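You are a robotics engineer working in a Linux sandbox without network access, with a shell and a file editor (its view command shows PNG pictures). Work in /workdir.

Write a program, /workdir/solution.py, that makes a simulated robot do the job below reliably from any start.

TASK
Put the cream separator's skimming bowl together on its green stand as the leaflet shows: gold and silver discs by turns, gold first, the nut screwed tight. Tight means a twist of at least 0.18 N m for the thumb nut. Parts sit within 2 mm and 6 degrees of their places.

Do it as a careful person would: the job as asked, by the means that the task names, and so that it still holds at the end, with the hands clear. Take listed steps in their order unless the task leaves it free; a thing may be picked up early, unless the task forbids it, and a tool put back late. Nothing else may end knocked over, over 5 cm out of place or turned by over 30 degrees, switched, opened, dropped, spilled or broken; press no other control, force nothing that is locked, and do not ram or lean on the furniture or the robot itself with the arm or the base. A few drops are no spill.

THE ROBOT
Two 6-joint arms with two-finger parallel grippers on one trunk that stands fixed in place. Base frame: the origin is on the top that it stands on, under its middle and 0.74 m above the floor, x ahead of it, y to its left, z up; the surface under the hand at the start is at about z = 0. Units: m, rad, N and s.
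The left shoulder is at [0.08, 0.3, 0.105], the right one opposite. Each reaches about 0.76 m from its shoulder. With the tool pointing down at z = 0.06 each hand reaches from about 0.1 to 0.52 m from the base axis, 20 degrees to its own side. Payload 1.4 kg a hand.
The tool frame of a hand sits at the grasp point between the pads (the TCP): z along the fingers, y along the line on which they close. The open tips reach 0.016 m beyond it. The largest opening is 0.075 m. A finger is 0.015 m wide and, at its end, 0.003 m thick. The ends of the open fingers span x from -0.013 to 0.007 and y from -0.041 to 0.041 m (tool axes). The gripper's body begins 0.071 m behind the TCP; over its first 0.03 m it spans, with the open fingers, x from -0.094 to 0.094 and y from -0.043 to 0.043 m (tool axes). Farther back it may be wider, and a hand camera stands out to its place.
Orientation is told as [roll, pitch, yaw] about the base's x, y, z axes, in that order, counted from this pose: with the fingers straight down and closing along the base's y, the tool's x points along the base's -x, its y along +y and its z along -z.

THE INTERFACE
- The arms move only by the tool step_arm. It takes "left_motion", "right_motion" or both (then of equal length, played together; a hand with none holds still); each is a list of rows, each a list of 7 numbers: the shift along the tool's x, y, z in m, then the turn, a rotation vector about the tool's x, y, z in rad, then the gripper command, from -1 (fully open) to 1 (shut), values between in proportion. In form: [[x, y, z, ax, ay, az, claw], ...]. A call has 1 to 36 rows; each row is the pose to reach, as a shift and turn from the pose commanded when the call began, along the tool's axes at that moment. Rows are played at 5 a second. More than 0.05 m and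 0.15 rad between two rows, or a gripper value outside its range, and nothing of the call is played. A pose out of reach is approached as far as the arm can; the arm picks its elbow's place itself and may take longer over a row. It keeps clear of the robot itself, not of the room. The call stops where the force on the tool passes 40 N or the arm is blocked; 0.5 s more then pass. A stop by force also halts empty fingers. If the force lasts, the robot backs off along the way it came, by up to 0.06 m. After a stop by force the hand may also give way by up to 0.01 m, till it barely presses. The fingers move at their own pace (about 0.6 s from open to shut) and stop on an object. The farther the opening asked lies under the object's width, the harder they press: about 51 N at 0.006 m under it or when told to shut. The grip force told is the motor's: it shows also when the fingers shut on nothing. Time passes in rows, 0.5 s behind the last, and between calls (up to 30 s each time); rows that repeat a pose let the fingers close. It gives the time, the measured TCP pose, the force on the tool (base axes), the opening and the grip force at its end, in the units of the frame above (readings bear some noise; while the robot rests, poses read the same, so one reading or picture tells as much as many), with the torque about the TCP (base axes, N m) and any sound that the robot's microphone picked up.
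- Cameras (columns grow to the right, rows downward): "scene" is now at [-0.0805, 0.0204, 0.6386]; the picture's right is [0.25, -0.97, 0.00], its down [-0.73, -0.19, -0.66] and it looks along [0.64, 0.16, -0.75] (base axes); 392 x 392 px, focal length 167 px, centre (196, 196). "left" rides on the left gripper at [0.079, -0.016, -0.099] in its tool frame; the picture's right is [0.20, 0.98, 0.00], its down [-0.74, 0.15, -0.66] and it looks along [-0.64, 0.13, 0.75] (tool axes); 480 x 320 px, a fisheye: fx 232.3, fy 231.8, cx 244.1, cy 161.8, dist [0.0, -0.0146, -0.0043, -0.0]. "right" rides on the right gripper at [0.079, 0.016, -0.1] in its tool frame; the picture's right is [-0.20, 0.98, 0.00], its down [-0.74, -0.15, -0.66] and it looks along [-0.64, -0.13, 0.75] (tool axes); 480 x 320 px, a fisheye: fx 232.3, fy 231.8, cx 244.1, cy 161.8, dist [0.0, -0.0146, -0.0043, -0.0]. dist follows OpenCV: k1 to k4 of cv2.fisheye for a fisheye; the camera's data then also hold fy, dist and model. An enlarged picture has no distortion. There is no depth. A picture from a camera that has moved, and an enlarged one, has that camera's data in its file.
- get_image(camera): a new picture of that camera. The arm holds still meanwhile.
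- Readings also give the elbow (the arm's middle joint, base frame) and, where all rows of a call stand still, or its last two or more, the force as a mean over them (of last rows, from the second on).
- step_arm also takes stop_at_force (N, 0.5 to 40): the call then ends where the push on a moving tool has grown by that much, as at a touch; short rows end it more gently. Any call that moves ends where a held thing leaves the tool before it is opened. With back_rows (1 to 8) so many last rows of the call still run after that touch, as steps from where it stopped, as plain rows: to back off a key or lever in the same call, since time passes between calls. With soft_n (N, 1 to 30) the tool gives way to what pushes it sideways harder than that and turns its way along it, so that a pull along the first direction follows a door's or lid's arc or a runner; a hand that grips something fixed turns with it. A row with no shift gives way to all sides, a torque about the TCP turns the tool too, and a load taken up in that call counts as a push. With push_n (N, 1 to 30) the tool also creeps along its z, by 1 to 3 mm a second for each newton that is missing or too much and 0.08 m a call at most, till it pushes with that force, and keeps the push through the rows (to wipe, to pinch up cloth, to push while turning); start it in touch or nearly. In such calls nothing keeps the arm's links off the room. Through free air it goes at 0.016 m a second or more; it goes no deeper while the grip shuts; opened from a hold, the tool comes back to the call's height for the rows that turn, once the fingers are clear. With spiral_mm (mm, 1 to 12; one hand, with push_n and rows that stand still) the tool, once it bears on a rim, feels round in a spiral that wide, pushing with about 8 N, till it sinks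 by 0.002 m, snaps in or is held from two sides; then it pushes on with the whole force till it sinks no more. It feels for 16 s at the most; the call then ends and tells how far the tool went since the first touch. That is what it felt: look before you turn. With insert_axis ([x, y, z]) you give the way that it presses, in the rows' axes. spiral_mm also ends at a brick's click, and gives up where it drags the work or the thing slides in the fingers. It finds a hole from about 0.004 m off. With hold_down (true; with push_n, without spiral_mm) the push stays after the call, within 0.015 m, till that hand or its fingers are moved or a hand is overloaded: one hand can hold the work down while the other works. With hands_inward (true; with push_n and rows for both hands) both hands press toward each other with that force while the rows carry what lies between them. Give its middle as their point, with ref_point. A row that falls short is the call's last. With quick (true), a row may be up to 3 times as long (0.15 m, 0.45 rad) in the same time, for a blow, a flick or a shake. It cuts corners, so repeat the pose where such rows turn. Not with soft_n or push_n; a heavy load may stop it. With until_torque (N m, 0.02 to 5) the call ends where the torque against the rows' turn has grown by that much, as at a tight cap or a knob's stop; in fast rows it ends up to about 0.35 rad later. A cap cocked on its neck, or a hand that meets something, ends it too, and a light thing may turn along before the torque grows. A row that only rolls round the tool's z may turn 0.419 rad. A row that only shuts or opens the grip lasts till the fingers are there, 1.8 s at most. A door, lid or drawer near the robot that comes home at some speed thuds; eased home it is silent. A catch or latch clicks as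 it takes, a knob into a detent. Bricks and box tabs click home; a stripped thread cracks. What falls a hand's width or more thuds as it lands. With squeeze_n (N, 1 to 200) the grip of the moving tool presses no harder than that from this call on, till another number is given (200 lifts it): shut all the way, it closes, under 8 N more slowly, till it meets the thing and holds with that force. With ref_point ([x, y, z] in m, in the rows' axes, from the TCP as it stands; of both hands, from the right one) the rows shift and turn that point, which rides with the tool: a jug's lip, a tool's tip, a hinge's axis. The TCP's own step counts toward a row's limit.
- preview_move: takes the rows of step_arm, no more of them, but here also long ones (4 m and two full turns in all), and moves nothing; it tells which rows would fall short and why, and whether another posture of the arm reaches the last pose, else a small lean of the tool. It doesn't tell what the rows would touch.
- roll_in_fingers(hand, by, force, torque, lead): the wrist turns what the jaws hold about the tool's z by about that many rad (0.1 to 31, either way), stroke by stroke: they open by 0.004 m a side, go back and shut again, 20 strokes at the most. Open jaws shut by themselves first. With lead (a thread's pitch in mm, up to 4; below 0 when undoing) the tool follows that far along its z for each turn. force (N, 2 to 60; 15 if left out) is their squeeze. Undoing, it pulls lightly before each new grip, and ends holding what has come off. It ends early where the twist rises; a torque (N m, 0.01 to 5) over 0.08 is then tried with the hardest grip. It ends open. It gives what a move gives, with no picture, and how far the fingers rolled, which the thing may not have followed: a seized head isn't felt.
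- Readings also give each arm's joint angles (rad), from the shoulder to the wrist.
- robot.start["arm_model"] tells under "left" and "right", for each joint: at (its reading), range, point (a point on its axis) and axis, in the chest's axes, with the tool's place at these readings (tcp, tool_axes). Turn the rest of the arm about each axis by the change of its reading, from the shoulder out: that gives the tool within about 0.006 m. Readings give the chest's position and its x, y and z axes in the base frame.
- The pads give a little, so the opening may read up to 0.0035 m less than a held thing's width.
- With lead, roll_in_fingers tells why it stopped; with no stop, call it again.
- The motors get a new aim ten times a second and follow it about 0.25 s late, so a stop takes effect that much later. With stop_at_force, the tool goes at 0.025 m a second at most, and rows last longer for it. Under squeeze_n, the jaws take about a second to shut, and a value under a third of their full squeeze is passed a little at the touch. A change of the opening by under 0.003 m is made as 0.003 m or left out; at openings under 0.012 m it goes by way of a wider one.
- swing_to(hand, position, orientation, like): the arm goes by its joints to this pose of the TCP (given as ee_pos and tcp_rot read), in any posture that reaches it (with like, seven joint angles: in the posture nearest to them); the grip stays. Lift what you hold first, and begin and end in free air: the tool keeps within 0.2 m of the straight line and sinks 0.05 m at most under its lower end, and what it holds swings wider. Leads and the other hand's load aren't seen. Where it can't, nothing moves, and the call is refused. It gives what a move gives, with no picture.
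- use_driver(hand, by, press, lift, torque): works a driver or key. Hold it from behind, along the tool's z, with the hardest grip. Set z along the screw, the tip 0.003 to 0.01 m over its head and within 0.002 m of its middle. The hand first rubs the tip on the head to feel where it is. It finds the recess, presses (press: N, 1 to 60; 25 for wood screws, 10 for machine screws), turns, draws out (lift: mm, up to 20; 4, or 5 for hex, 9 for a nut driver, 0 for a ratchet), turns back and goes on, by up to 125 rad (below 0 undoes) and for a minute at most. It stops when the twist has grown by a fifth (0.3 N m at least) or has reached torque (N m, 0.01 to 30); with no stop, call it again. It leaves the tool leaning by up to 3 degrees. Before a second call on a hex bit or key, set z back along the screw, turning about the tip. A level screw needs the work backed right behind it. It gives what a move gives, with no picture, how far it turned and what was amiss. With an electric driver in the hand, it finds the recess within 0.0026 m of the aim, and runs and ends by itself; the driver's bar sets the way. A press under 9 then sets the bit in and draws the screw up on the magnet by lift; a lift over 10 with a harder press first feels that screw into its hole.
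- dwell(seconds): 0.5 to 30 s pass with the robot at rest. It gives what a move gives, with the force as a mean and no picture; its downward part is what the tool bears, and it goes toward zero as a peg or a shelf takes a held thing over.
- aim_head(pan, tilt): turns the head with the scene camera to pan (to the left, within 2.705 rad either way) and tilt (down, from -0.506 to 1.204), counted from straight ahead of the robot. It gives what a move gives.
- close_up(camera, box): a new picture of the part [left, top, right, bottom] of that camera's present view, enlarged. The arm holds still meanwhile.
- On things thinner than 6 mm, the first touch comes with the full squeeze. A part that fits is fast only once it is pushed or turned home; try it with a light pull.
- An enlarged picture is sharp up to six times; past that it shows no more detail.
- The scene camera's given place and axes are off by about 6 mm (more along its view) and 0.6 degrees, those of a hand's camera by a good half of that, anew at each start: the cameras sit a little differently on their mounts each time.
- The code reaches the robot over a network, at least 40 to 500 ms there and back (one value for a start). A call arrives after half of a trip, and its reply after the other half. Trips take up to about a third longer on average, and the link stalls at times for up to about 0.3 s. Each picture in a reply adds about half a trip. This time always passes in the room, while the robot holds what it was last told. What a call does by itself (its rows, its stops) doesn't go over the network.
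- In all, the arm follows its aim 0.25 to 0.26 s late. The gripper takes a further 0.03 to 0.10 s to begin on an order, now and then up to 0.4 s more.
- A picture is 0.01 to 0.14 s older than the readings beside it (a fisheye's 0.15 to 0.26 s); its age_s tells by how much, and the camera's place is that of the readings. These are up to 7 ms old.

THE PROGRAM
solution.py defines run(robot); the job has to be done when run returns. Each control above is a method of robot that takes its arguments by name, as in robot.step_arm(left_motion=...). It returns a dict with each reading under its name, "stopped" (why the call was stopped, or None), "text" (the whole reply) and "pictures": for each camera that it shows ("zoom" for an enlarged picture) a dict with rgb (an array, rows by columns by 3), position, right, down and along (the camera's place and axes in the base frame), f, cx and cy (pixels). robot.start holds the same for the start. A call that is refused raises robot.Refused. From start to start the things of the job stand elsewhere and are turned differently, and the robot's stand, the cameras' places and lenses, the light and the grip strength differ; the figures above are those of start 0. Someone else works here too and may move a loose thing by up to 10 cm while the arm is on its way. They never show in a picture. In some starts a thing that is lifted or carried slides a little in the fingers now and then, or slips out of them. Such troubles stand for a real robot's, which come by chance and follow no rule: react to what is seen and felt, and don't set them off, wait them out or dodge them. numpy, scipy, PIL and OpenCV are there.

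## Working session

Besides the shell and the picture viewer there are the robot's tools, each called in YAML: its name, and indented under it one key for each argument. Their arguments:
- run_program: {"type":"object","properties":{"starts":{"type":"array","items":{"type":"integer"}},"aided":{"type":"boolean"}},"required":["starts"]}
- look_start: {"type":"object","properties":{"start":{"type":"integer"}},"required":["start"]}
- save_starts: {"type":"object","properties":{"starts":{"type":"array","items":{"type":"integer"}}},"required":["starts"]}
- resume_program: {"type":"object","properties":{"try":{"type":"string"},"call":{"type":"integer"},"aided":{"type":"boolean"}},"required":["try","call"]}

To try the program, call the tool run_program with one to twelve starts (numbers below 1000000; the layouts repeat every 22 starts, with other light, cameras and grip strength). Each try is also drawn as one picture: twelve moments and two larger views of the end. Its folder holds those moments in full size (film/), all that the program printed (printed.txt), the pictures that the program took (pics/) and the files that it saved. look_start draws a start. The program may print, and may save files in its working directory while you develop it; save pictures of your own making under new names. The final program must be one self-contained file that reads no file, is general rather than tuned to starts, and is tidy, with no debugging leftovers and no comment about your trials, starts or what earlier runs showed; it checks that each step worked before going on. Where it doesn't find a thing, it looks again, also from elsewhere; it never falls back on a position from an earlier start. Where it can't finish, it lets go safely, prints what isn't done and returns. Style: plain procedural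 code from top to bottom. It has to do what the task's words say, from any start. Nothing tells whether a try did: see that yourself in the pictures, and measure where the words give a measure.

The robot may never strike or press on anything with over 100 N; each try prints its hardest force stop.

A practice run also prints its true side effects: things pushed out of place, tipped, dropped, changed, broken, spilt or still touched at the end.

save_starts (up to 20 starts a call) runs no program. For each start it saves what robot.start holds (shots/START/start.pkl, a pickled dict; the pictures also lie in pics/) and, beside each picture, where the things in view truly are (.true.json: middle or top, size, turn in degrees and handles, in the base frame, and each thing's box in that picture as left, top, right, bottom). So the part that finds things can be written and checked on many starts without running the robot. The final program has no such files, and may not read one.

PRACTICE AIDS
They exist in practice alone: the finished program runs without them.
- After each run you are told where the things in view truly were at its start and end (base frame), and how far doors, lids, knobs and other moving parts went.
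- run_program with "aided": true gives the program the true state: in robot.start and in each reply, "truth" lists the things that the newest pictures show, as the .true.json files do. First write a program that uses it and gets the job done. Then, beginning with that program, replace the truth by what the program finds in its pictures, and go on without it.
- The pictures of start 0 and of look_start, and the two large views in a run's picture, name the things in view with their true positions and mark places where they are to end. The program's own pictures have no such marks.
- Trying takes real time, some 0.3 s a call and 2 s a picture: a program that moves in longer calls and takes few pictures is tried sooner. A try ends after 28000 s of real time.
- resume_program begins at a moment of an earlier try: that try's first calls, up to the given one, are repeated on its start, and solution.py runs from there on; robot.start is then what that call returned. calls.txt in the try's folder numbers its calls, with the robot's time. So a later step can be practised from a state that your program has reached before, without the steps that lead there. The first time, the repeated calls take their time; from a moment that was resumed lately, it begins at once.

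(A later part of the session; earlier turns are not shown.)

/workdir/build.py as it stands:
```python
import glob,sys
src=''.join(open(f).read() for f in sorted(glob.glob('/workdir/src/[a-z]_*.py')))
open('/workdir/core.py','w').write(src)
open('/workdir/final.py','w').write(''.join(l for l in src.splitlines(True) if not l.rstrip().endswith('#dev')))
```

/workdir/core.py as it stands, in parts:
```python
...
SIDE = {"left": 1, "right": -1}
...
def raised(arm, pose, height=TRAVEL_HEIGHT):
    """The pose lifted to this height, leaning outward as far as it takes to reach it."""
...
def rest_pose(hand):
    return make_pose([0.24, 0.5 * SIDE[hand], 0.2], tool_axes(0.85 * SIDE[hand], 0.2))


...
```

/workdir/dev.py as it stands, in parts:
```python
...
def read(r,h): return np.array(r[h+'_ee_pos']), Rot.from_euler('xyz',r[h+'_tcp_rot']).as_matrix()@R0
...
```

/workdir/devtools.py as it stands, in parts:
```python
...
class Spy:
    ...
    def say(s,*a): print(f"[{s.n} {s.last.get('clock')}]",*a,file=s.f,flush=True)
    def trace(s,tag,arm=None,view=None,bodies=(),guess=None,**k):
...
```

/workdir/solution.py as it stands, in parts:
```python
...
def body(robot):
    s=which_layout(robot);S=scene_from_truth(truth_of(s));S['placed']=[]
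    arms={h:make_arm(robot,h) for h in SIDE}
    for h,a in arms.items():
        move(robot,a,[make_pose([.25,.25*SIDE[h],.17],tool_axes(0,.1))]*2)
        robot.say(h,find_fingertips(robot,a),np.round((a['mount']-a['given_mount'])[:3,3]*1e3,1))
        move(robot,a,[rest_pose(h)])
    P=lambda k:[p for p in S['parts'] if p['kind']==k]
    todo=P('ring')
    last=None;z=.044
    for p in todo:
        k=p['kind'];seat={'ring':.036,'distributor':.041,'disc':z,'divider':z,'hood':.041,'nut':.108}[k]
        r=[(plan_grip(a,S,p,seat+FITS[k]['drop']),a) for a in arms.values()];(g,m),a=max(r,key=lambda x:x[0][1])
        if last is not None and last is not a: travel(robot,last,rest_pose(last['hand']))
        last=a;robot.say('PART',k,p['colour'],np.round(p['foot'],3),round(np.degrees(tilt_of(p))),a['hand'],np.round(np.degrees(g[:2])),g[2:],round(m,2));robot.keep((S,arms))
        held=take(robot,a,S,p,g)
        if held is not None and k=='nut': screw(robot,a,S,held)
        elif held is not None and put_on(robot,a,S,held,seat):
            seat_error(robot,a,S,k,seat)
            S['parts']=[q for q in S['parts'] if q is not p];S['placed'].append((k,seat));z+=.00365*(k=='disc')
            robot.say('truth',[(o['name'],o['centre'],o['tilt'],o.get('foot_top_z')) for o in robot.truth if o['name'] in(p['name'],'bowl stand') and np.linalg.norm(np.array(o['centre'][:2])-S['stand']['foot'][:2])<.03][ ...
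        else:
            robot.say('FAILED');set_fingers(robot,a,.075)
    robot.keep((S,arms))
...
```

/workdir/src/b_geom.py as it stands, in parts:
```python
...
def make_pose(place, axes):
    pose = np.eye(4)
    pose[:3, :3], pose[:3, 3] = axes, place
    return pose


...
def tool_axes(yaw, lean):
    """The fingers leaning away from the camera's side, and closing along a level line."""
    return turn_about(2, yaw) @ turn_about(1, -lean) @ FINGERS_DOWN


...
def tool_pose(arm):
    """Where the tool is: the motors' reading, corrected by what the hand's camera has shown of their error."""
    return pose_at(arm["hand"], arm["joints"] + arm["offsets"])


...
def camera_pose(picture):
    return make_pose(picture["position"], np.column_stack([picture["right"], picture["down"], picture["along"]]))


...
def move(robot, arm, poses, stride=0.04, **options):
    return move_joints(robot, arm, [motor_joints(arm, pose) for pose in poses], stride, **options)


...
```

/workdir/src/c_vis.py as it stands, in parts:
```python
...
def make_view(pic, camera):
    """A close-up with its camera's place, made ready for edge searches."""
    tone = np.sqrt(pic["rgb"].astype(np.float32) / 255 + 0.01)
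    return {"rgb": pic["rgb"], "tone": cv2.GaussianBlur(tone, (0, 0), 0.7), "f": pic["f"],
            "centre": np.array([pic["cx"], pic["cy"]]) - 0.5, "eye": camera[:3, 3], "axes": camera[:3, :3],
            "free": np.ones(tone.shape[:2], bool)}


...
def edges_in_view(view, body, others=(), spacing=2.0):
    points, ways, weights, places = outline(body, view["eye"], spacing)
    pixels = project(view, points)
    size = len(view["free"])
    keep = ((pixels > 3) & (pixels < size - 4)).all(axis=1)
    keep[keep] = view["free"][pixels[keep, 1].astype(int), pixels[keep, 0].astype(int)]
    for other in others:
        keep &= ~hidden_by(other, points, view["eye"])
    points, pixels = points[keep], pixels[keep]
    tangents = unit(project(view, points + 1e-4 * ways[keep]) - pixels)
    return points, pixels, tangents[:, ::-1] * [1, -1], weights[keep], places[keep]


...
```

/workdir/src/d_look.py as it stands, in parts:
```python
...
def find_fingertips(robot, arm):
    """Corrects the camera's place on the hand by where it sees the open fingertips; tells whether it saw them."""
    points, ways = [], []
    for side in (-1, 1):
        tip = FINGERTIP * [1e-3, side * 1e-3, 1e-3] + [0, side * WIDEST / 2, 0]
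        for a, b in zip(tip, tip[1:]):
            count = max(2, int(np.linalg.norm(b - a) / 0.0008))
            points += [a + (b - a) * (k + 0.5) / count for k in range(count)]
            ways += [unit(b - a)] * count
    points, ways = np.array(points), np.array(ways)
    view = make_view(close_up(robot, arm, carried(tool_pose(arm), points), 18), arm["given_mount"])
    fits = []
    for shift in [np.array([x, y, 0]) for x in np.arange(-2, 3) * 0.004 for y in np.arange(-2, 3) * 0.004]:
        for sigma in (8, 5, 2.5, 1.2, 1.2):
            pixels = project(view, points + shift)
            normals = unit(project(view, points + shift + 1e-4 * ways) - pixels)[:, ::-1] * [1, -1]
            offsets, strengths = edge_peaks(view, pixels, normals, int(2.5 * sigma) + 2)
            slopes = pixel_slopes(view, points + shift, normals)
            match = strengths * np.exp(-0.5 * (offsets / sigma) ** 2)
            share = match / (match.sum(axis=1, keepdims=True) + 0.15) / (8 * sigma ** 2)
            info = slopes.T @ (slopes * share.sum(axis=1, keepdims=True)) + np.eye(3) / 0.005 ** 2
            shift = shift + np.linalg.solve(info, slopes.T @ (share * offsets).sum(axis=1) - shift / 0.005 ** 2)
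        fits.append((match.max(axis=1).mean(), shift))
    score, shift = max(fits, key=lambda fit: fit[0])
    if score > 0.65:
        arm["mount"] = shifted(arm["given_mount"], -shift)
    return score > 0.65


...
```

View /workdir/tmp/c.png

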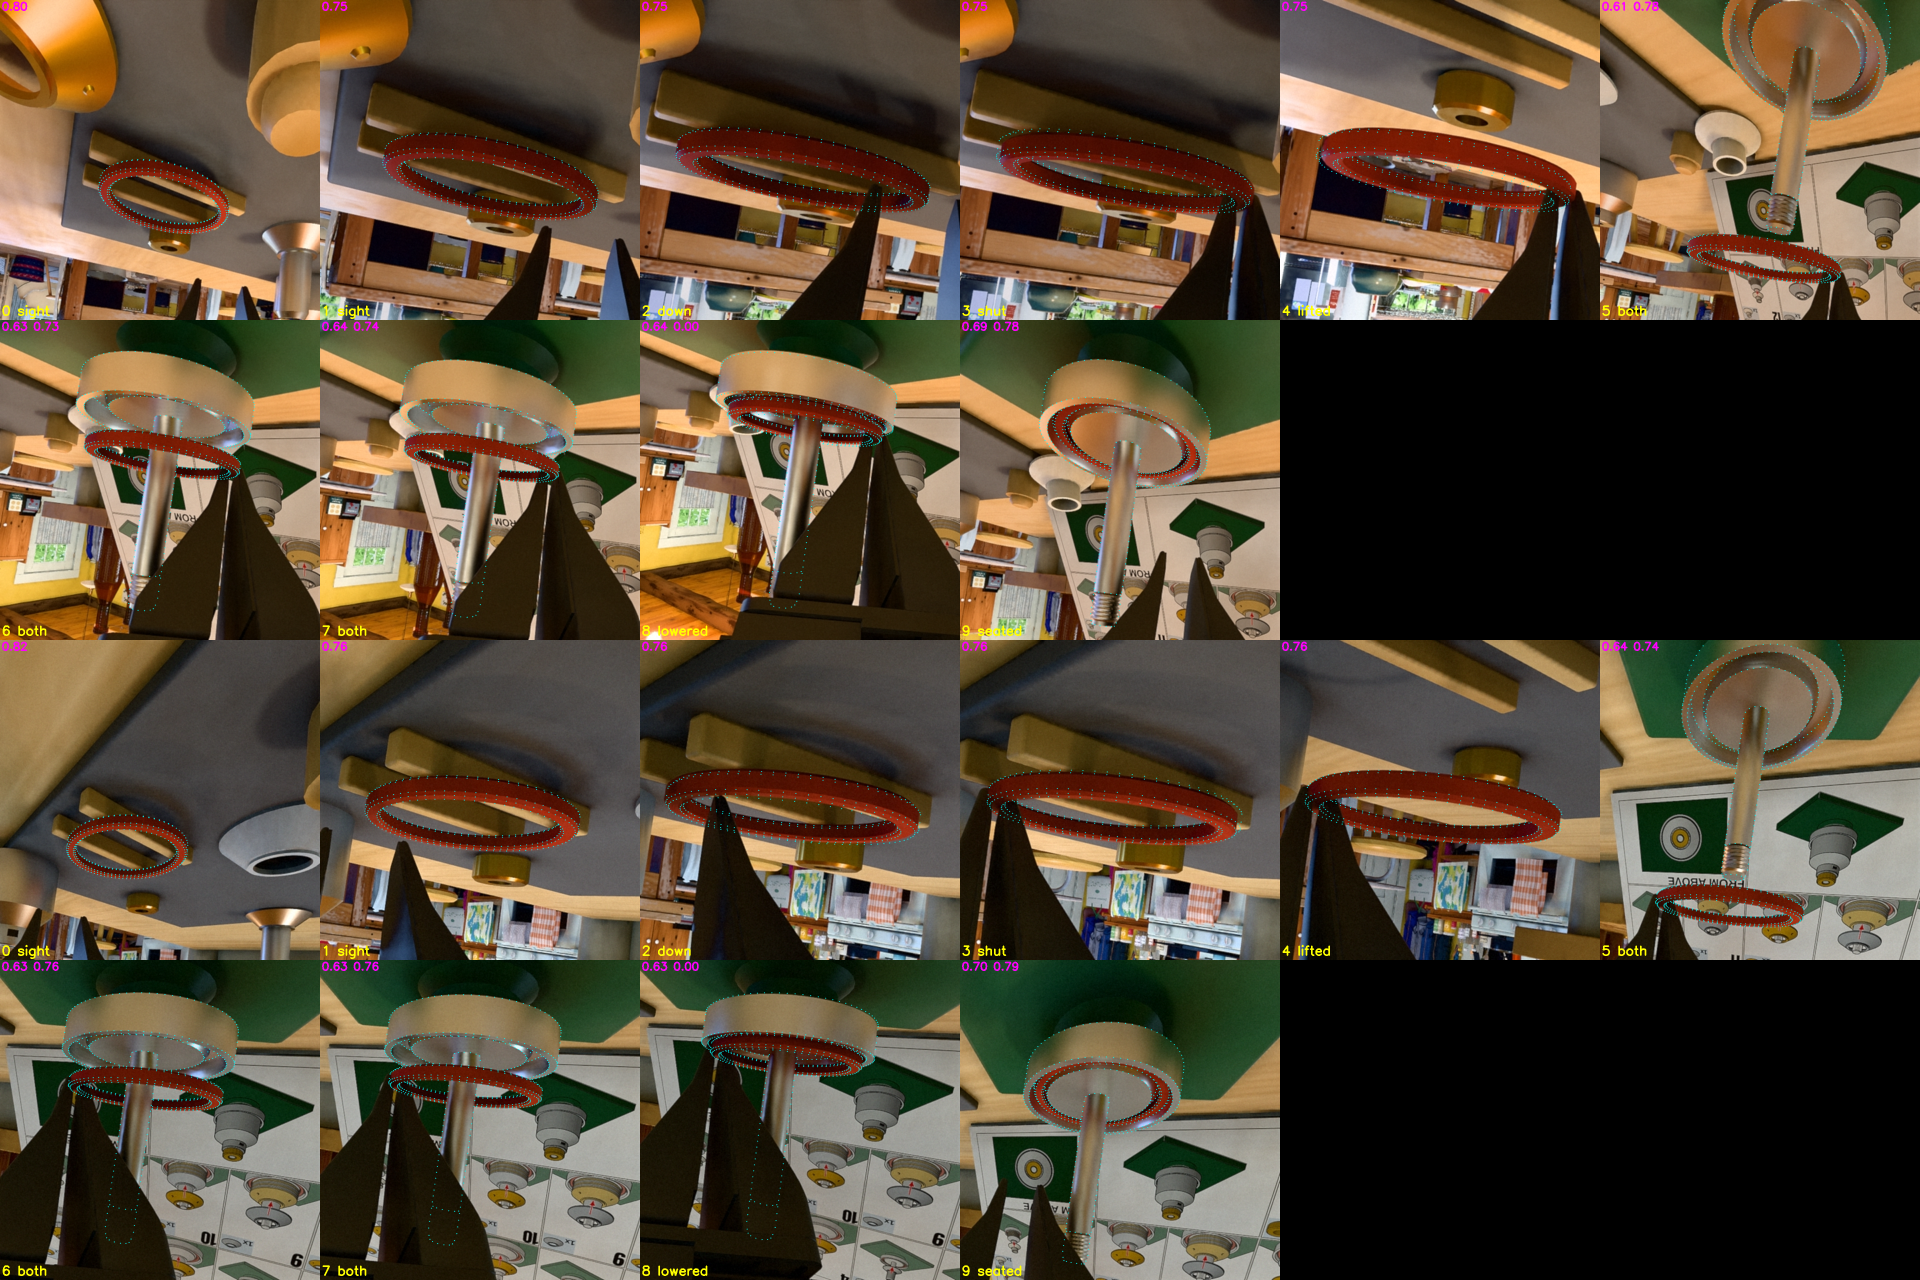

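```bash
cd /workdir
cat > src/e_survey.py <<'EOF'


# ---------------------------------------------------------------- surveying the table

TABLE_MIDDLE = np.array([0.33, 0.0, 0.0])
SURVEY_FOCUS = 750.0


def head_view(robot, target):
    """Three close-ups from the head, side by side about the target, joined into one view."""
    first = robot.start["pictures"]["scene"]
    way = target - first["position"]
    robot.aim_head(pan=float(np.arctan2(way[1], way[0])), tilt=float(min(1.2, np.arctan2(-way[2], np.hypot(way[0], way[1])))))
    half, u, v = int(0.26 * first["f"]), int(first["cx"]), int(first["cy"])
    centre = np.round(np.array([3 * half, half]) * SURVEY_FOCUS / first["f"]) - 4
    rgb = np.zeros((int(2 * centre[1]), int(2 * centre[0]), 3), np.uint8)
    for left in (u - 3 * half, u - half, u + half):
        tile = robot.close_up(camera="scene", box=[left - 1, v - half, left + 2 * half + 1, v + half])["pictures"]["zoom"]
        scale = SURVEY_FOCUS / tile["f"]
        shift = centre - 0.5 - scale * (np.array([tile["cx"], tile["cy"]]) - 0.5)
        cv2.warpAffine(tile["rgb"], np.c_[np.eye(2) * scale, shift], rgb.shape[1::-1], rgb, cv2.INTER_LINEAR, cv2.BORDER_TRANSPARENT)
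    return make_view({"rgb": rgb, "f": SURVEY_FOCUS, "cx": centre[0], "cy": centre[1]}, camera_pose(tile))
EOF
python - <<'EOF'
def sub(f,a,b):
    s=open(f).read(); assert s.count(a)==1,(f,a,s.count(a)); open(f,'w').write(s.replace(a,b))
sub('src/c_vis.py','''    size = len(view["free"])
    keep = ((pixels > 3) & (pixels < size - 4)).all(axis=1)''','''    keep = ((pixels > 3) & (pixels < np.array(view["free"].shape[::-1]) - 4)).all(axis=1)''')
sub('solution.py','''    for h,a in arms.items():
        move(robot,a,[make_pose([.25,.25*SIDE[h],.17],tool_axes(0,.1))]*2)
        robot.say(h,find_fingertips(robot,a),np.round((a['mount']-a['given_mount'])[:3,3]*1e3,1))
        move(robot,a,[rest_pose(h)])
''','''    for h,a in arms.items():
        if s in(2,7):
            move(robot,a,[make_pose([.25,.25*SIDE[h],.17],tool_axes(0,.1))]*2)
            robot.say(h,find_fingertips(robot,a),np.round((a['mount']-a['given_mount'])[:3,3]*1e3,1))
        move(robot,a,[raised(a,tool_pose(a),.17),rest_pose(h),rest_pose(h)])
        m=a['mount'];robot.say(h,'rest',find_fingertips(robot,a),np.round((a['mount']-a['given_mount'])[:3,3]*1e3,1));a['mount']=m
    robot.trace('pano',None,head_view(robot,TABLE_MIDDLE))
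    if s not in(2,7): return
    robot.snaps=False
''')
sub('solution.py','''todo=P('ring')
''','''G=[p for p in P('disc') if p['colour']=='gold'];V=[p for p in P('disc') if p['colour']=='silver']
    todo=P('ring')+P('hood')+P('nut') if s==2 else P('ring')+P('distributor')+[p for q in zip(G,V) for p in q]+P('divider')+P('hood')
''')
sub('src/d_look.py','''    if score > 0.65:
''','''    trace("tips", arm, view, score=score * 100)  #dev
    if score > 0.65:
''')
EOF
python build.py; python - <<'EOF'
# dry check of head_view with a fake robot
from devtools import *
import pickle
class R:
    def aim_head(s,**k): print(k)
    def close_up(s,camera,box):
        p=dict(s.start['pictures']['scene']);l,t,r,b=box;w=max(r-l,b-t);k=392/w
        p.update(f=p['f']*k,cx=(p['cx']-(l+r)/2)*k+196,cy=(p['cy']-(t+b)/2)*k+196);print(box)
        return {'pictures':{'zoom':p}}
r=R();r.start=pickle.load(open('shots/0/start.pkl','rb'));v=head_view(r,TABLE_MIDDLE);print(v['rgb'].shape,(v['rgb'].sum(2)==0).mean())
for s in range(20):
    p=pickle.load(open(f'shots/{s}/start.pkl','rb'))['pictures']['scene'];print(np.round(p['position'],3),round(p['f']),end=';')
EOF
```

```text
{'pan': -0.04965464378727223, 'tilt': 0.9989293828732319}
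[66, 153, 154, 239]
[152, 153, 240, 239]
[238, 153, 326, 239]
(378, 1148, 3) 0.0003779289493575208
[-0.08   0.02   0.639] 167;[-0.093 -0.001  0.621] 202;[-0.077  0.007  0.64 ] 189;[-0.088 -0.005  0.626] 162;[-0.09   0.001  0.624] 164;[-0.075  0.002  0.643] 164;[-0.086  0.005  0.629] 165;[-0.084  0.007  0.631] 175;[-0.085  0.002  0.629] 193;[-0.079  0.     0.637] 156;[-0.086  0.001  0.629] 160;[-0.082  0.003  0.633] 183;[-0.082  0.011  0.634] 148;[-0.073 -0.004  0.647] 152;[-0.083 -0.002  0.632] 158;[-0.09   0.002  0.624] 200;[-0.089  0.008  0.626] 192;[-0.079  0.003  0.637] 174;[-0.092  0.005  0.622] 187;[-0.086 -0.007  0.629] 164;
```

run_program:
  starts: [7,2,1,4,5,6,8,9,10,11,12,15]
  aided: true

```text
start 7: the program ran to its end; ended at 276 s after 198 calls; force stops 0; side effects: none; picture: runs/013_start7/film.png
truly, at the start (base frame, m): bowl stand middle [0.422, 0.079, 0.061], turned -103.0 degrees; rubber ring middle [0.265, -0.175, 0.02], turned -89.0 degrees; distributor middle [0.462, -0.174, 0.037], turned -109.0 degrees; studded disc middle [0.225, 0.363, 0.014], turned -128.0 degrees; plain disc middle [0.368, 0.258, 0.026], turned -46.0 degrees; studded disc middle [0.458, 0.264, 0.026], turned -6.0 degrees; plain disc middle [0.284, 0.188, 0.012], turned 26.0 degrees; studded disc middle [0.22, -0.029, 0.012], turned -147.0 degrees; plain disc middle [0.452, 0.354, 0.026], turned 114.0 degrees; studded disc middle [0.362, 0.348, 0.026], turned 154.0 degrees; plain disc middle [0.319, -0.122, 0.016], turned -43.0 degrees; dividing disc middle [0.444, -0.083, 0.033], turned -89.0 degrees; bowl hood middle [0.241, -0.271, 0.042], turned 15.0 degrees; thumb nut middle [0.356, -0.243, 0.015], turned 132.0 degrees; disc board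 middle [0.365, 0.303, 0.019], turned -86.0 degrees; hood board middle [0.355, -0.17, 0.019], turned -89.0 degrees
truly, at the end (base frame, m): bowl stand middle [0.423, 0.079, 0.061], turned -102.0 degrees; distributor middle [0.423, 0.08, 0.07], turned -77.0 degrees; studded disc middle [0.225, 0.363, 0.014], turned -128.0 degrees; plain disc middle [0.368, 0.258, 0.026], turned -46.0 degrees; studded disc middle [0.423, 0.08, 0.052], turned -34.0 degrees; plain disc middle [0.423, 0.079, 0.055], turned 81.0 degrees; studded disc middle [0.423, 0.079, 0.059], turned -94.0 degrees; plain disc middle [0.423, 0.079, 0.062], turned 75.0 degrees; studded disc middle [0.423, 0.08, 0.066], turned 112.0 degrees; plain disc middle [0.319, -0.123, 0.016], turned -42.0 degrees; dividing disc middle [0.423, 0.079, 0.076], turned -69.0 degrees; bowl hood middle [0.241, -0.271, 0.042], turned 15.0 degrees; thumb nut middle [0.356, -0.243, 0.015], turned 132.0 degrees; hood board middle [0.355, -0.17, 0.019], turned -89.0 degrees; green t-shirt middle [0.442, 0.568, 0.038], its own corners (two of the hem, then the upper outer ends) [[0.372, 0.569, 0.006], [0.429, 0.568, 0.005], [0.469, 0.474, 0.005], [0.382, 0.65, 0.009]], the middle of its top edge [0.534, 0.562, 0.006], 21% lying open; wash pan middle [0.435, 0.565, 0.038], turned -90.0 degrees

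start 2: the program ran to its end; ended at 333 s after 148 calls; force stops 0; side effects: skim nut is still touched; picture: runs/013_start2/film.png
truly, at the start (base frame, m): bowl stand middle [0.403, 0.051, 0.061], turned 101.0 degrees; rubber ring middle [0.287, -0.214, 0.02], turned -90.0 degrees; distributor middle [0.382, -0.214, 0.037], turned -90.0 degrees; studded disc middle [0.249, 0.324, 0.016], turned 110.0 degrees; plain disc middle [0.376, 0.217, 0.026], turned -50.0 degrees; studded disc middle [0.466, 0.217, 0.026], turned -10.0 degrees; plain disc middle [0.286, 0.216, 0.026], turned 30.0 degrees; studded disc middle [0.224, -0.17, 0.013], turned -117.0 degrees; plain disc middle [0.465, 0.307, 0.026], turned 110.0 degrees; studded disc middle [0.375, 0.307, 0.026], turned 150.0 degrees; plain disc middle [0.377, -0.124, 0.026], turned -170.0 degrees; dividing disc middle [0.474, -0.077, 0.022], turned -159.0 degrees; bowl hood middle [0.48, -0.293, 0.042], turned 33.0 degrees; thumb nut middle [0.312, -0.273, 0.015], turned 91.0 degrees; disc board middle [0.375, 0.262, 0.019], turned -90.0 degrees; hood board middle [0.377, -0.21, 0.019], turned -90.0 degrees
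truly, at the end (base frame, m): bowl stand middle [0.403, 0.051, 0.061], turned 101.0 degrees; rubber ring middle [0.403, 0.051, 0.039], turned -60.0 degrees; distributor middle [0.382, -0.214, 0.037], turned -90.0 degrees; studded disc middle [0.249, 0.324, 0.016], turned 110.0 degrees; plain disc middle [0.376, 0.217, 0.026], turned -50.0 degrees; studded disc middle [0.466, 0.217, 0.026], turned -10.0 degrees; plain disc middle [0.286, 0.216, 0.026], turned 30.0 degrees; studded disc middle [0.224, -0.17, 0.013], turned -117.0 degrees; plain disc middle [0.465, 0.307, 0.026], turned 110.0 degrees; studded disc middle [0.375, 0.307, 0.026], turned 150.0 degrees; plain disc middle [0.377, -0.124, 0.026], turned -170.0 degrees; dividing disc middle [0.474, -0.077, 0.022], turned -159.0 degrees; bowl hood middle [0.403, 0.05, 0.074], turned 77.0 degrees; thumb nut middle [0.403, 0.051, 0.115], turned 133.0 degrees; bowl leaflet middle [0.618, 0.04, 0.133], turned -90.0 degrees; disc board middle [0.375, 0.262, 0.019], turned -90.0 degrees

start 1: the program ran to its end; ended at 9 s after 8 calls; force stops 0; side effects: none; picture: runs/013_start1/film.png
truly, at the start (base frame, m): bowl stand middle [0.37, 0.042, 0.061], turned -94.0 degrees; rubber ring middle [0.215, -0.213, 0.02], turned -92.0 degrees; distributor middle [0.405, -0.207, 0.037], turned 120.0 degrees; studded disc middle [0.235, 0.294, 0.026], turned -90.0 degrees; plain disc middle [0.326, 0.205, 0.026], turned -50.0 degrees; studded disc middle [0.416, 0.206, 0.026], turned -10.0 degrees; plain disc middle [0.219, 0.152, 0.014], turned -20.0 degrees; studded disc middle [0.165, -0.066, 0.012], turned 172.0 degrees; plain disc middle [0.466, 0.296, 0.015], turned 180.0 degrees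; studded disc middle [0.325, 0.295, 0.026], turned 150.0 degrees; plain disc middle [0.31, -0.081, 0.014], turned 174.0 degrees; dividing disc middle [0.398, -0.129, 0.033], turned -92.0 degrees; bowl hood middle [0.395, -0.292, 0.042], turned -79.0 degrees; thumb nut middle [0.298, -0.269, 0.015], turned 179.0 degrees; disc board middle [0.326, 0.25, 0.019], turned -90.0 degrees; hood board middle [0.305, -0.212, 0.019], turned -92.0 degrees
truly, at the end (base frame, m): bowl stand middle [0.37, 0.042, 0.061], turned -94.0 degrees; rubber ring middle [0.215, -0.213, 0.02], turned -92.0 degrees; distributor middle [0.405, -0.207, 0.037], turned 120.0 degrees; studded disc middle [0.235, 0.294, 0.026], turned -90.0 degrees; plain disc middle [0.326, 0.205, 0.026], turned -50.0 degrees; studded disc middle [0.416, 0.206, 0.026], turned -10.0 degrees; plain disc middle [0.219, 0.152, 0.014], turned -20.0 degrees; studded disc middle [0.165, -0.066, 0.012], turned 172.0 degrees; plain disc middle [0.466, 0.296, 0.015], turned 180.0 degrees; studded disc middle [0.325, 0.295, 0.026], turned 150.0 degrees; plain disc middle [0.31, -0.081, 0.014], turned 174.0 degrees; dividing disc middle [0.398, -0.129, 0.033], turned -92.0 degrees; bowl hood middle [0.395, -0.292, 0.042], turned -79.0 degrees; thumb nut middle [0.298, -0.269, 0.015], turned 179.0 degrees; green t-shirt middle [0.392, 0.518, 0.038], its own corners (two of the hem, then the upper outer ends) [[0.322, 0.519, 0.006], [0.379, 0.518, 0.005], [0.419, 0.424, 0.005], [0.332, 0.6, 0.009]], the middle of its top edge [0.484, 0.512, 0.006], 21% lying open; wash pan middle [0.385, 0.515, 0.038], turned -90.0 degrees

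start 4: the program ran to its end; ended at 7 s after 8 calls; force stops 0; side effects: none; picture: runs/013_start4/film.png
truly, at the start (base frame, m): bowl stand middle [0.357, 0.035, 0.061], turned -143.0 degrees; rubber ring middle [0.287, -0.214, 0.02], turned -90.0 degrees; distributor middle [0.423, -0.206, 0.037], turned 165.0 degrees; studded disc middle [0.28, 0.306, 0.026], turned -96.0 degrees; plain disc middle [0.36, 0.207, 0.026], turned -56.0 degrees; studded disc middle [0.45, 0.199, 0.026], turned -16.0 degrees; plain disc middle [0.271, 0.216, 0.026], turned 24.0 degrees; studded disc middle [0.22, -0.124, 0.012], turned 138.0 degrees; plain disc middle [0.459, 0.288, 0.026], turned 104.0 degrees; studded disc middle [0.369, 0.297, 0.026], turned 144.0 degrees; plain disc middle [0.377, -0.124, 0.026], turned -170.0 degrees; dividing disc middle [0.467, -0.124, 0.033], turned -90.0 degrees; bowl hood middle [0.474, -0.321, 0.042], turned 62.0 degrees; thumb nut middle [0.347, -0.295, 0.015], turned -90.0 degrees; disc board middle [0.365, 0.252, 0.019], turned -96.0 degrees; hood board middle [0.377, -0.21, 0.019], turned -90.0 degrees
truly, at the end (base frame, m): bowl stand middle [0.357, 0.035, 0.061], turned -143.0 degrees; rubber ring middle [0.287, -0.214, 0.02], turned -90.0 degrees; distributor middle [0.423, -0.206, 0.037], turned 165.0 degrees; studded disc middle [0.28, 0.306, 0.026], turned -96.0 degrees; plain disc middle [0.36, 0.207, 0.026], turned -56.0 degrees; studded disc middle [0.45, 0.199, 0.026], turned -16.0 degrees; plain disc middle [0.271, 0.216, 0.026], turned 24.0 degrees; studded disc middle [0.22, -0.124, 0.012], turned 138.0 degrees; plain disc middle [0.459, 0.288, 0.026], turned 104.0 degrees; studded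 disc middle [0.369, 0.297, 0.026], turned 144.0 degrees; plain disc middle [0.377, -0.124, 0.026], turned -170.0 degrees; dividing disc middle [0.467, -0.124, 0.033], turned -90.0 degrees; bowl hood middle [0.474, -0.321, 0.042], turned 62.0 degrees; thumb nut middle [0.347, -0.295, 0.015], turned -90.0 degrees; green t-shirt middle [0.442, 0.518, 0.038], its own corners (two of the hem, then the upper outer ends) [[0.372, 0.519, 0.006], [0.429, 0.518, 0.005], [0.469, 0.424, 0.005], [0.382, 0.6, 0.009]], the middle of its top edge [0.534, 0.512, 0.006], 21% lying open; wash pan middle [0.435, 0.515, 0.038], turned -90.0 degrees

start 5: the program ran to its end; ended at 9 s after 8 calls; force stops 0; side effects: none; picture: runs/013_start5/film.png
truly, at the start (base frame, m): bowl stand middle [0.385, 0.03, 0.061], turned 139.0 degrees; rubber ring middle [0.287, -0.214, 0.02], turned -90.0 degrees; distributor middle [0.382, -0.214, 0.037], turned -90.0 degrees; studded disc middle [0.287, 0.303, 0.026], turned -90.0 degrees; plain disc middle [0.377, 0.213, 0.026], turned -50.0 degrees; studded disc middle [0.462, 0.172, 0.016], turned 164.0 degrees; plain disc middle [0.287, 0.213, 0.026], turned 30.0 degrees; studded disc middle [0.226, -0.097, 0.012], turned -157.0 degrees; plain disc middle [0.467, 0.303, 0.026], turned 110.0 degrees; studded disc middle [0.377, 0.303, 0.026], turned 150.0 degrees; plain disc middle [0.377, -0.124, 0.026], turned -170.0 degrees; dividing disc middle [0.467, -0.124, 0.033], turned -90.0 degrees; bowl hood middle [0.423, -0.3, 0.042], turned -57.0 degrees; thumb nut middle [0.347, -0.295, 0.015], turned -90.0 degrees; disc board middle [0.377, 0.258, 0.019], turned -90.0 degrees; hood board middle [0.377, -0.21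, 0.019], turned -90.0 degrees
truly, at the end (base frame, m): bowl stand middle [0.385, 0.03, 0.061], turned 139.0 degrees; rubber ring middle [0.287, -0.214, 0.02], turned -90.0 degrees; distributor middle [0.382, -0.214, 0.037], turned -90.0 degrees; studded disc middle [0.287, 0.303, 0.026], turned -90.0 degrees; plain disc middle [0.377, 0.213, 0.026], turned -50.0 degrees; studded disc middle [0.462, 0.172, 0.016], turned 164.0 degrees; plain disc middle [0.287, 0.213, 0.026], turned 30.0 degrees; studded disc middle [0.226, -0.097, 0.012], turned -157.0 degrees; plain disc middle [0.467, 0.303, 0.026], turned 110.0 degrees; studded disc middle [0.377, 0.303, 0.026], turned 150.0 degrees; plain disc middle [0.377, -0.124, 0.026], turned -170.0 degrees; dividing disc middle [0.467, -0.124, 0.033], turned -90.0 degrees; bowl hood middle [0.423, -0.3, 0.042], turned -57.0 degrees; thumb nut middle [0.347, -0.295, 0.015], turned -90.0 degrees; green t-shirt middle [0.442, 0.518, 0.038], its own corners (two of the hem, then the upper outer ends) [[0.372, 0.519, 0.006], [0.429, 0.518, 0.005], [0.469, 0.424, 0.005], [0.382, 0.6, 0.009]], the middle of its top edge [0.534, 0.512, 0.006], 21% lying open; wash pan middle [0.435, 0.515, 0.038], turned -90.0 degrees

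start 6: the program ran to its end; ended at 8 s after 8 calls; force stops 0; side effects: none; picture: runs/013_start6/film.png
truly, at the start (base frame, m): bowl stand middle [0.415, 0.027, 0.061], turned -73.0 degrees; rubber ring middle [0.269, -0.223, 0.02], turned -86.0 degrees; distributor middle [0.358, -0.224, 0.037], turned 2.0 degrees; studded disc middle [0.287, 0.303, 0.026], turned -90.0 degrees; plain disc middle [0.377, 0.213, 0.026], turned -50.0 degrees; studded disc middle [0.467, 0.213, 0.026], turned -10.0 degrees; plain disc middle [0.287, 0.213, 0.026], turned 30.0 degrees; studded disc middle [0.228, -0.088, 0.013], turned 91.0 degrees; plain disc middle [0.467, 0.303, 0.026], turned 110.0 degrees; studded disc middle [0.377, 0.303, 0.026], turned 150.0 degrees; plain disc middle [0.313, -0.131, 0.016], turned -4.0 degrees; dividing disc middle [0.394, -0.113, 0.023], turned -9.0 degrees; bowl hood middle [0.487, -0.275, 0.042], turned 33.0 degrees; thumb nut middle [0.315, -0.297, 0.015], turned -75.0 degrees; disc board middle [0.377, 0.258, 0.019], turned -90.0 degrees; hood board middle [0.359, -0.212, 0.019], turned -86.0 degrees
truly, at the end (base frame, m): bowl stand middle [0.415, 0.027, 0.061], turned -73.0 degrees; rubber ring middle [0.269, -0.223, 0.02], turned -86.0 degrees; distributor middle [0.358, -0.224, 0.037], turned 2.0 degrees; studded disc middle [0.287, 0.303, 0.026], turned -90.0 degrees; plain disc middle [0.377, 0.213, 0.026], turned -50.0 degrees; studded disc middle [0.467, 0.213, 0.026], turned -10.0 degrees; plain disc middle [0.287, 0.213, 0.026], turned 30.0 degrees; studded disc middle [0.228, -0.088, 0.013], turned 91.0 degrees; plain disc middle [0.467, 0.303, 0.026], turned 110.0 degrees; studded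 disc middle [0.377, 0.303, 0.026], turned 150.0 degrees; plain disc middle [0.313, -0.131, 0.016], turned -4.0 degrees; dividing disc middle [0.394, -0.113, 0.023], turned -9.0 degrees; bowl hood middle [0.487, -0.275, 0.042], turned 33.0 degrees; thumb nut middle [0.315, -0.297, 0.015], turned -75.0 degrees; green t-shirt middle [0.442, 0.518, 0.038], its own corners (two of the hem, then the upper outer ends) [[0.372, 0.519, 0.006], [0.429, 0.518, 0.005], [0.469, 0.424, 0.005], [0.382, 0.6, 0.009]], the middle of its top edge [0.534, 0.512, 0.006], 21% lying open; wash pan middle [0.435, 0.515, 0.038], turned -90.0 degrees

start 8: the program ran to its end; ended at 8 s after 8 calls; force stops 0; side effects: none; picture: runs/013_start8/film.png
truly, at the start (base frame, m): bowl stand middle [0.381, 0.042, 0.061], turned -110.0 degrees; rubber ring middle [0.287, -0.205, 0.02], turned -90.0 degrees; distributor middle [0.382, -0.205, 0.037], turned -90.0 degrees; studded disc middle [0.222, 0.309, 0.014], turned 117.0 degrees; plain disc middle [0.364, 0.205, 0.026], turned -45.0 degrees; studded disc middle [0.454, 0.212, 0.026], turned -5.0 degrees; plain disc middle [0.275, 0.198, 0.026], turned 35.0 degrees; studded disc middle [0.219, -0.086, 0.012], turned -52.0 degrees; plain disc middle [0.447, 0.302, 0.026], turned 115.0 degrees; studded disc middle [0.357, 0.295, 0.026], turned 155.0 degrees; plain disc middle [0.376, -0.115, 0.026], turned -170.0 degrees; dividing disc middle [0.466, -0.115, 0.033], turned -90.0 degrees; bowl hood middle [0.474, -0.314, 0.042], turned 111.0 degrees; thumb nut middle [0.347, -0.286, 0.015], turned -90.0 degrees; disc board middle [0.361, 0.25, 0.019], turned -85.0 degrees; hood board middle [0.377, -0.201,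 0.019], turned -90.0 degrees
truly, at the end (base frame, m): bowl stand middle [0.381, 0.042, 0.061], turned -110.0 degrees; rubber ring middle [0.287, -0.205, 0.02], turned -90.0 degrees; distributor middle [0.382, -0.205, 0.037], turned -90.0 degrees; studded disc middle [0.222, 0.309, 0.014], turned 117.0 degrees; plain disc middle [0.364, 0.205, 0.026], turned -45.0 degrees; studded disc middle [0.454, 0.212, 0.026], turned -5.0 degrees; plain disc middle [0.275, 0.198, 0.026], turned 35.0 degrees; studded disc middle [0.219, -0.086, 0.012], turned -52.0 degrees; plain disc middle [0.447, 0.302, 0.026], turned 115.0 degrees; studded disc middle [0.357, 0.295, 0.026], turned 155.0 degrees; plain disc middle [0.376, -0.115, 0.026], turned -170.0 degrees; dividing disc middle [0.466, -0.115, 0.033], turned -90.0 degrees; bowl hood middle [0.474, -0.314, 0.042], turned 111.0 degrees; thumb nut middle [0.347, -0.286, 0.015], turned -90.0 degrees; green t-shirt middle [0.442, 0.518, 0.038], its own corners (two of the hem, then the upper outer ends) [[0.372, 0.519, 0.006], [0.429, 0.518, 0.005], [0.469, 0.424, 0.005], [0.382, 0.6, 0.009]], the middle of its top edge [0.534, 0.512, 0.006], 21% lying open; wash pan middle [0.435, 0.515, 0.038], turned -90.0 degrees

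start 9: the program ran to its end; ended at 11 s after 8 calls; force stops 0; side effects: none; picture: runs/013_start9/film.png
truly, at the start (base frame, m): bowl stand middle [0.434, 0.023, 0.061], turned -100.0 degrees; rubber ring middle [0.287, -0.214, 0.02], turned -90.0 degrees; distributor middle [0.328, -0.124, 0.037], turned -75.0 degrees; studded disc middle [0.287, 0.303, 0.026], turned -90.0 degrees; plain disc middle [0.377, 0.213, 0.026], turned -50.0 degrees; studded disc middle [0.467, 0.213, 0.026], turned -10.0 degrees; plain disc middle [0.287, 0.213, 0.026], turned 30.0 degrees; studded disc middle [0.247, -0.141, 0.016], turned 112.0 degrees; plain disc middle [0.467, 0.303, 0.026], turned 110.0 degrees; studded disc middle [0.377, 0.303, 0.026], turned 150.0 degrees; plain disc middle [0.305, -0.047, 0.008], turned 2.0 degrees; dividing disc middle [0.467, -0.124, 0.033], turned -90.0 degrees; bowl hood middle [0.508, -0.227, 0.042], turned 68.0 degrees; thumb nut middle [0.347, -0.295, 0.015], turned -90.0 degrees; disc board middle [0.377, 0.258, 0.019], turned -90.0 degrees; hood board middle [0.377, -0.21, 0.019], turned -90.0 degrees
truly, at the end (base frame, m): bowl stand middle [0.434, 0.023, 0.061], turned -100.0 degrees; rubber ring middle [0.287, -0.214, 0.02], turned -90.0 degrees; distributor middle [0.328, -0.124, 0.037], turned -75.0 degrees; studded disc middle [0.287, 0.303, 0.026], turned -90.0 degrees; plain disc middle [0.377, 0.213, 0.026], turned -50.0 degrees; studded disc middle [0.467, 0.213, 0.026], turned -10.0 degrees; plain disc middle [0.287, 0.213, 0.026], turned 30.0 degrees; studded disc middle [0.247, -0.141, 0.016], turned 112.0 degrees; plain disc middle [0.467, 0.303, 0.026], turned 110.0 degrees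; studded disc middle [0.377, 0.303, 0.026], turned 150.0 degrees; plain disc middle [0.305, -0.047, 0.008], turned 2.0 degrees; dividing disc middle [0.467, -0.124, 0.033], turned -90.0 degrees; bowl hood middle [0.508, -0.227, 0.042], turned 68.0 degrees; thumb nut middle [0.347, -0.295, 0.015], turned -90.0 degrees; green t-shirt middle [0.442, 0.518, 0.038], its own corners (two of the hem, then the upper outer ends) [[0.372, 0.519, 0.006], [0.429, 0.518, 0.005], [0.469, 0.424, 0.005], [0.382, 0.6, 0.009]], the middle of its top edge [0.534, 0.512, 0.006], 21% lying open; wash pan middle [0.435, 0.515, 0.038], turned -90.0 degrees

start 10: the program ran to its end; ended at 8 s after 8 calls; force stops 0; side effects: none; picture: runs/013_start10/film.png
truly, at the start (base frame, m): bowl stand middle [0.413, 0.052, 0.061], turned 70.0 degrees; rubber ring middle [0.257, -0.207, 0.02], turned -87.0 degrees; distributor middle [0.352, -0.202, 0.037], turned -87.0 degrees; studded disc middle [0.268, 0.298, 0.026], turned -87.0 degrees; plain disc middle [0.363, 0.212, 0.026], turned -47.0 degrees; studded disc middle [0.453, 0.217, 0.026], turned -7.0 degrees; plain disc middle [0.273, 0.208, 0.026], turned 33.0 degrees; studded disc middle [0.196, -0.086, 0.012], turned 112.0 degrees; plain disc middle [0.448, 0.307, 0.026], turned 113.0 degrees; studded disc middle [0.358, 0.302, 0.026], turned 153.0 degrees; plain disc middle [0.299, -0.102, 0.016], turned -23.0 degrees; dividing disc middle [0.417, -0.168, 0.023], turned 92.0 degrees; bowl hood middle [0.406, -0.303, 0.042], turned -119.0 degrees; thumb nut middle [0.321, -0.285, 0.015], turned -87.0 degrees; disc board middle [0.361, 0.257, 0.019], turned -87.0 degrees; hood board middle [0.346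, -0.198, 0.019], turned -87.0 degrees
truly, at the end (base frame, m): bowl stand middle [0.413, 0.052, 0.061], turned 70.0 degrees; rubber ring middle [0.257, -0.207, 0.02], turned -87.0 degrees; distributor middle [0.352, -0.202, 0.037], turned -87.0 degrees; studded disc middle [0.268, 0.298, 0.026], turned -87.0 degrees; plain disc middle [0.363, 0.212, 0.026], turned -47.0 degrees; studded disc middle [0.453, 0.217, 0.026], turned -7.0 degrees; plain disc middle [0.273, 0.208, 0.026], turned 33.0 degrees; studded disc middle [0.196, -0.086, 0.012], turned 112.0 degrees; plain disc middle [0.448, 0.307, 0.026], turned 113.0 degrees; studded disc middle [0.358, 0.302, 0.026], turned 153.0 degrees; plain disc middle [0.299, -0.102, 0.016], turned -23.0 degrees; dividing disc middle [0.417, -0.168, 0.023], turned 92.0 degrees; bowl hood middle [0.406, -0.303, 0.042], turned -119.0 degrees; thumb nut middle [0.321, -0.285, 0.015], turned -87.0 degrees; green t-shirt middle [0.442, 0.518, 0.038], its own corners (two of the hem, then the upper outer ends) [[0.372, 0.519, 0.006], [0.429, 0.518, 0.005], [0.469, 0.424, 0.005], [0.382, 0.6, 0.009]], the middle of its top edge [0.534, 0.512, 0.006], 21% lying open; wash pan middle [0.435, 0.515, 0.038], turned -90.0 degrees

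start 11: the program ran to its end; ended at 7 s after 8 calls; force stops 0; side effects: none; picture: runs/013_start11/film.png
truly, at the start (base frame, m): bowl stand middle [0.407, 0.027, 0.061], turned 81.0 degrees; rubber ring middle [0.287, -0.214, 0.02], turned -90.0 degrees; distributor middle [0.382, -0.214, 0.037], turned -90.0 degrees; studded disc middle [0.268, 0.309, 0.026], turned -91.0 degrees; plain disc middle [0.357, 0.217, 0.026], turned -51.0 degrees; studded disc middle [0.447, 0.216, 0.026], turned -11.0 degrees; plain disc middle [0.267, 0.219, 0.026], turned 29.0 degrees; studded disc middle [0.287, -0.124, 0.026], turned 70.0 degrees; plain disc middle [0.448, 0.306, 0.026], turned 109.0 degrees; studded disc middle [0.358, 0.307, 0.026], turned 149.0 degrees; plain disc middle [0.377, -0.124, 0.026], turned -170.0 degrees; dividing disc middle [0.467, -0.124, 0.033], turned -90.0 degrees; bowl hood middle [0.487, -0.309, 0.042], turned 133.0 degrees; thumb nut middle [0.319, -0.298, 0.015], turned 80.0 degrees; disc board middle [0.358, 0.262, 0.019], turned -91.0 degrees; hood board middle [0.377, -0.21, 0.019], turned -90.0 degrees
truly, at the end (base frame, m): bowl stand middle [0.407, 0.027, 0.061], turned 81.0 degrees; rubber ring middle [0.287, -0.214, 0.02], turned -90.0 degrees; distributor middle [0.382, -0.214, 0.037], turned -90.0 degrees; studded disc middle [0.268, 0.309, 0.026], turned -91.0 degrees; plain disc middle [0.357, 0.217, 0.026], turned -51.0 degrees; studded disc middle [0.447, 0.216, 0.026], turned -11.0 degrees; plain disc middle [0.267, 0.219, 0.026], turned 29.0 degrees; studded disc middle [0.287, -0.124, 0.026], turned 70.0 degrees; plain disc middle [0.448, 0.306, 0.026], turned 109.0 degrees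; studded disc middle [0.358, 0.307, 0.026], turned 149.0 degrees; plain disc middle [0.377, -0.124, 0.026], turned -170.0 degrees; dividing disc middle [0.467, -0.124, 0.033], turned -90.0 degrees; bowl hood middle [0.487, -0.309, 0.042], turned 133.0 degrees; thumb nut middle [0.319, -0.298, 0.015], turned 80.0 degrees; green t-shirt middle [0.442, 0.518, 0.038], its own corners (two of the hem, then the upper outer ends) [[0.372, 0.519, 0.006], [0.429, 0.518, 0.005], [0.469, 0.424, 0.005], [0.382, 0.6, 0.009]], the middle of its top edge [0.534, 0.512, 0.006], 21% lying open; wash pan middle [0.435, 0.515, 0.038], turned -90.0 degrees

start 12: the program ran to its end; ended at 10 s after 8 calls; force stops 0; side effects: none; picture: runs/013_start12/film.png
truly, at the start (base frame, m): bowl stand middle [0.392, 0.014, 0.061], turned -23.0 degrees; rubber ring middle [0.287, -0.214, 0.02], turned -90.0 degrees; distributor middle [0.382, -0.214, 0.037], turned -90.0 degrees; studded disc middle [0.243, 0.332, 0.014], turned -5.0 degrees; plain disc middle [0.371, 0.215, 0.026], turned -50.0 degrees; studded disc middle [0.461, 0.215, 0.026], turned -10.0 degrees; plain disc middle [0.281, 0.214, 0.026], turned 30.0 degrees; studded disc middle [0.229, -0.035, 0.008], turned -115.0 degrees; plain disc middle [0.5, 0.311, 0.016], turned -63.0 degrees; studded disc middle [0.371, 0.305, 0.026], turned 150.0 degrees; plain disc middle [0.377, -0.124, 0.026], turned -170.0 degrees; dividing disc middle [0.467, -0.124, 0.033], turned -90.0 degrees; bowl hood middle [0.495, -0.234, 0.042], turned 140.0 degrees; thumb nut middle [0.329, -0.286, 0.015], turned -147.0 degrees; disc board middle [0.371, 0.26, 0.019], turned -90.0 degrees; hood board middle [0.377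, -0.21, 0.019], turned -90.0 degrees
truly, at the end (base frame, m): bowl stand middle [0.392, 0.014, 0.061], turned -23.0 degrees; rubber ring middle [0.287, -0.214, 0.02], turned -90.0 degrees; distributor middle [0.382, -0.214, 0.037], turned -90.0 degrees; studded disc middle [0.243, 0.332, 0.014], turned -5.0 degrees; plain disc middle [0.371, 0.215, 0.026], turned -50.0 degrees; studded disc middle [0.461, 0.215, 0.026], turned -10.0 degrees; plain disc middle [0.281, 0.214, 0.026], turned 30.0 degrees; studded disc middle [0.229, -0.035, 0.008], turned -115.0 degrees; plain disc middle [0.5, 0.311, 0.016], turned -63.0 degrees; studded disc middle [0.371, 0.305, 0.026], turned 150.0 degrees; plain disc middle [0.377, -0.124, 0.026], turned -170.0 degrees; dividing disc middle [0.467, -0.124, 0.033], turned -90.0 degrees; bowl hood middle [0.495, -0.234, 0.042], turned 140.0 degrees; thumb nut middle [0.329, -0.286, 0.015], turned -147.0 degrees; green t-shirt middle [0.442, 0.518, 0.038], its own corners (two of the hem, then the upper outer ends) [[0.372, 0.519, 0.006], [0.429, 0.518, 0.005], [0.469, 0.424, 0.005], [0.382, 0.6, 0.009]], the middle of its top edge [0.534, 0.512, 0.006], 21% lying open; wash pan middle [0.435, 0.515, 0.038], turned -90.0 degrees

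start 15: the program ran to its end; ended at 10 s after 8 calls; force stops 0; side effects: none; picture: runs/013_start15/film.png
truly, at the start (base frame, m): bowl stand middle [0.38, 0.044, 0.061], turned 104.0 degrees; rubber ring middle [0.273, -0.198, 0.02], turned -88.0 degrees; distributor middle [0.368, -0.195, 0.037], turned -88.0 degrees; studded disc middle [0.287, 0.303, 0.026], turned -90.0 degrees; plain disc middle [0.377, 0.213, 0.026], turned -50.0 degrees; studded disc middle [0.467, 0.213, 0.026], turned -10.0 degrees; plain disc middle [0.287, 0.213, 0.026], turned 30.0 degrees; studded disc middle [0.21, -0.119, 0.013], turned 23.0 degrees; plain disc middle [0.528, 0.301, 0.013], turned 35.0 degrees; studded disc middle [0.377, 0.303, 0.026], turned 150.0 degrees; plain disc middle [0.31, -0.092, 0.016], turned -168.0 degrees; dividing disc middle [0.443, -0.148, 0.023], turned -75.0 degrees; bowl hood middle [0.511, -0.298, 0.038], turned 63.0 degrees; thumb nut middle [0.371, -0.271, 0.015], turned -168.0 degrees; disc board middle [0.377, 0.258, 0.019], turned -90.0 degrees; hood board middle [0.363, -0.191, 0.019], turned -88.0 degrees
truly, at the end (base frame, m): bowl stand middle [0.38, 0.044, 0.061], turned 104.0 degrees; rubber ring middle [0.273, -0.198, 0.02], turned -88.0 degrees; distributor middle [0.368, -0.195, 0.037], turned -88.0 degrees; studded disc middle [0.287, 0.303, 0.026], turned -90.0 degrees; plain disc middle [0.377, 0.213, 0.026], turned -50.0 degrees; studded disc middle [0.467, 0.213, 0.026], turned -10.0 degrees; plain disc middle [0.287, 0.213, 0.026], turned 30.0 degrees; studded disc middle [0.21, -0.119, 0.013], turned 23.0 degrees; plain disc middle [0.528, 0.301, 0.013], turned 35.0 degrees;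 studded disc middle [0.377, 0.303, 0.026], turned 150.0 degrees; plain disc middle [0.31, -0.092, 0.016], turned -168.0 degrees; dividing disc middle [0.443, -0.148, 0.023], turned -75.0 degrees; bowl hood middle [0.511, -0.298, 0.038], turned 63.0 degrees; thumb nut middle [0.371, -0.271, 0.015], turned -168.0 degrees; green t-shirt middle [0.442, 0.518, 0.038], its own corners (two of the hem, then the upper outer ends) [[0.372, 0.519, 0.006], [0.429, 0.518, 0.005], [0.469, 0.424, 0.005], [0.382, 0.6, 0.009]], the middle of its top edge [0.534, 0.512, 0.006], 21% lying open; wash pan middle [0.435, 0.515, 0.038], turned -90.0 degrees
```

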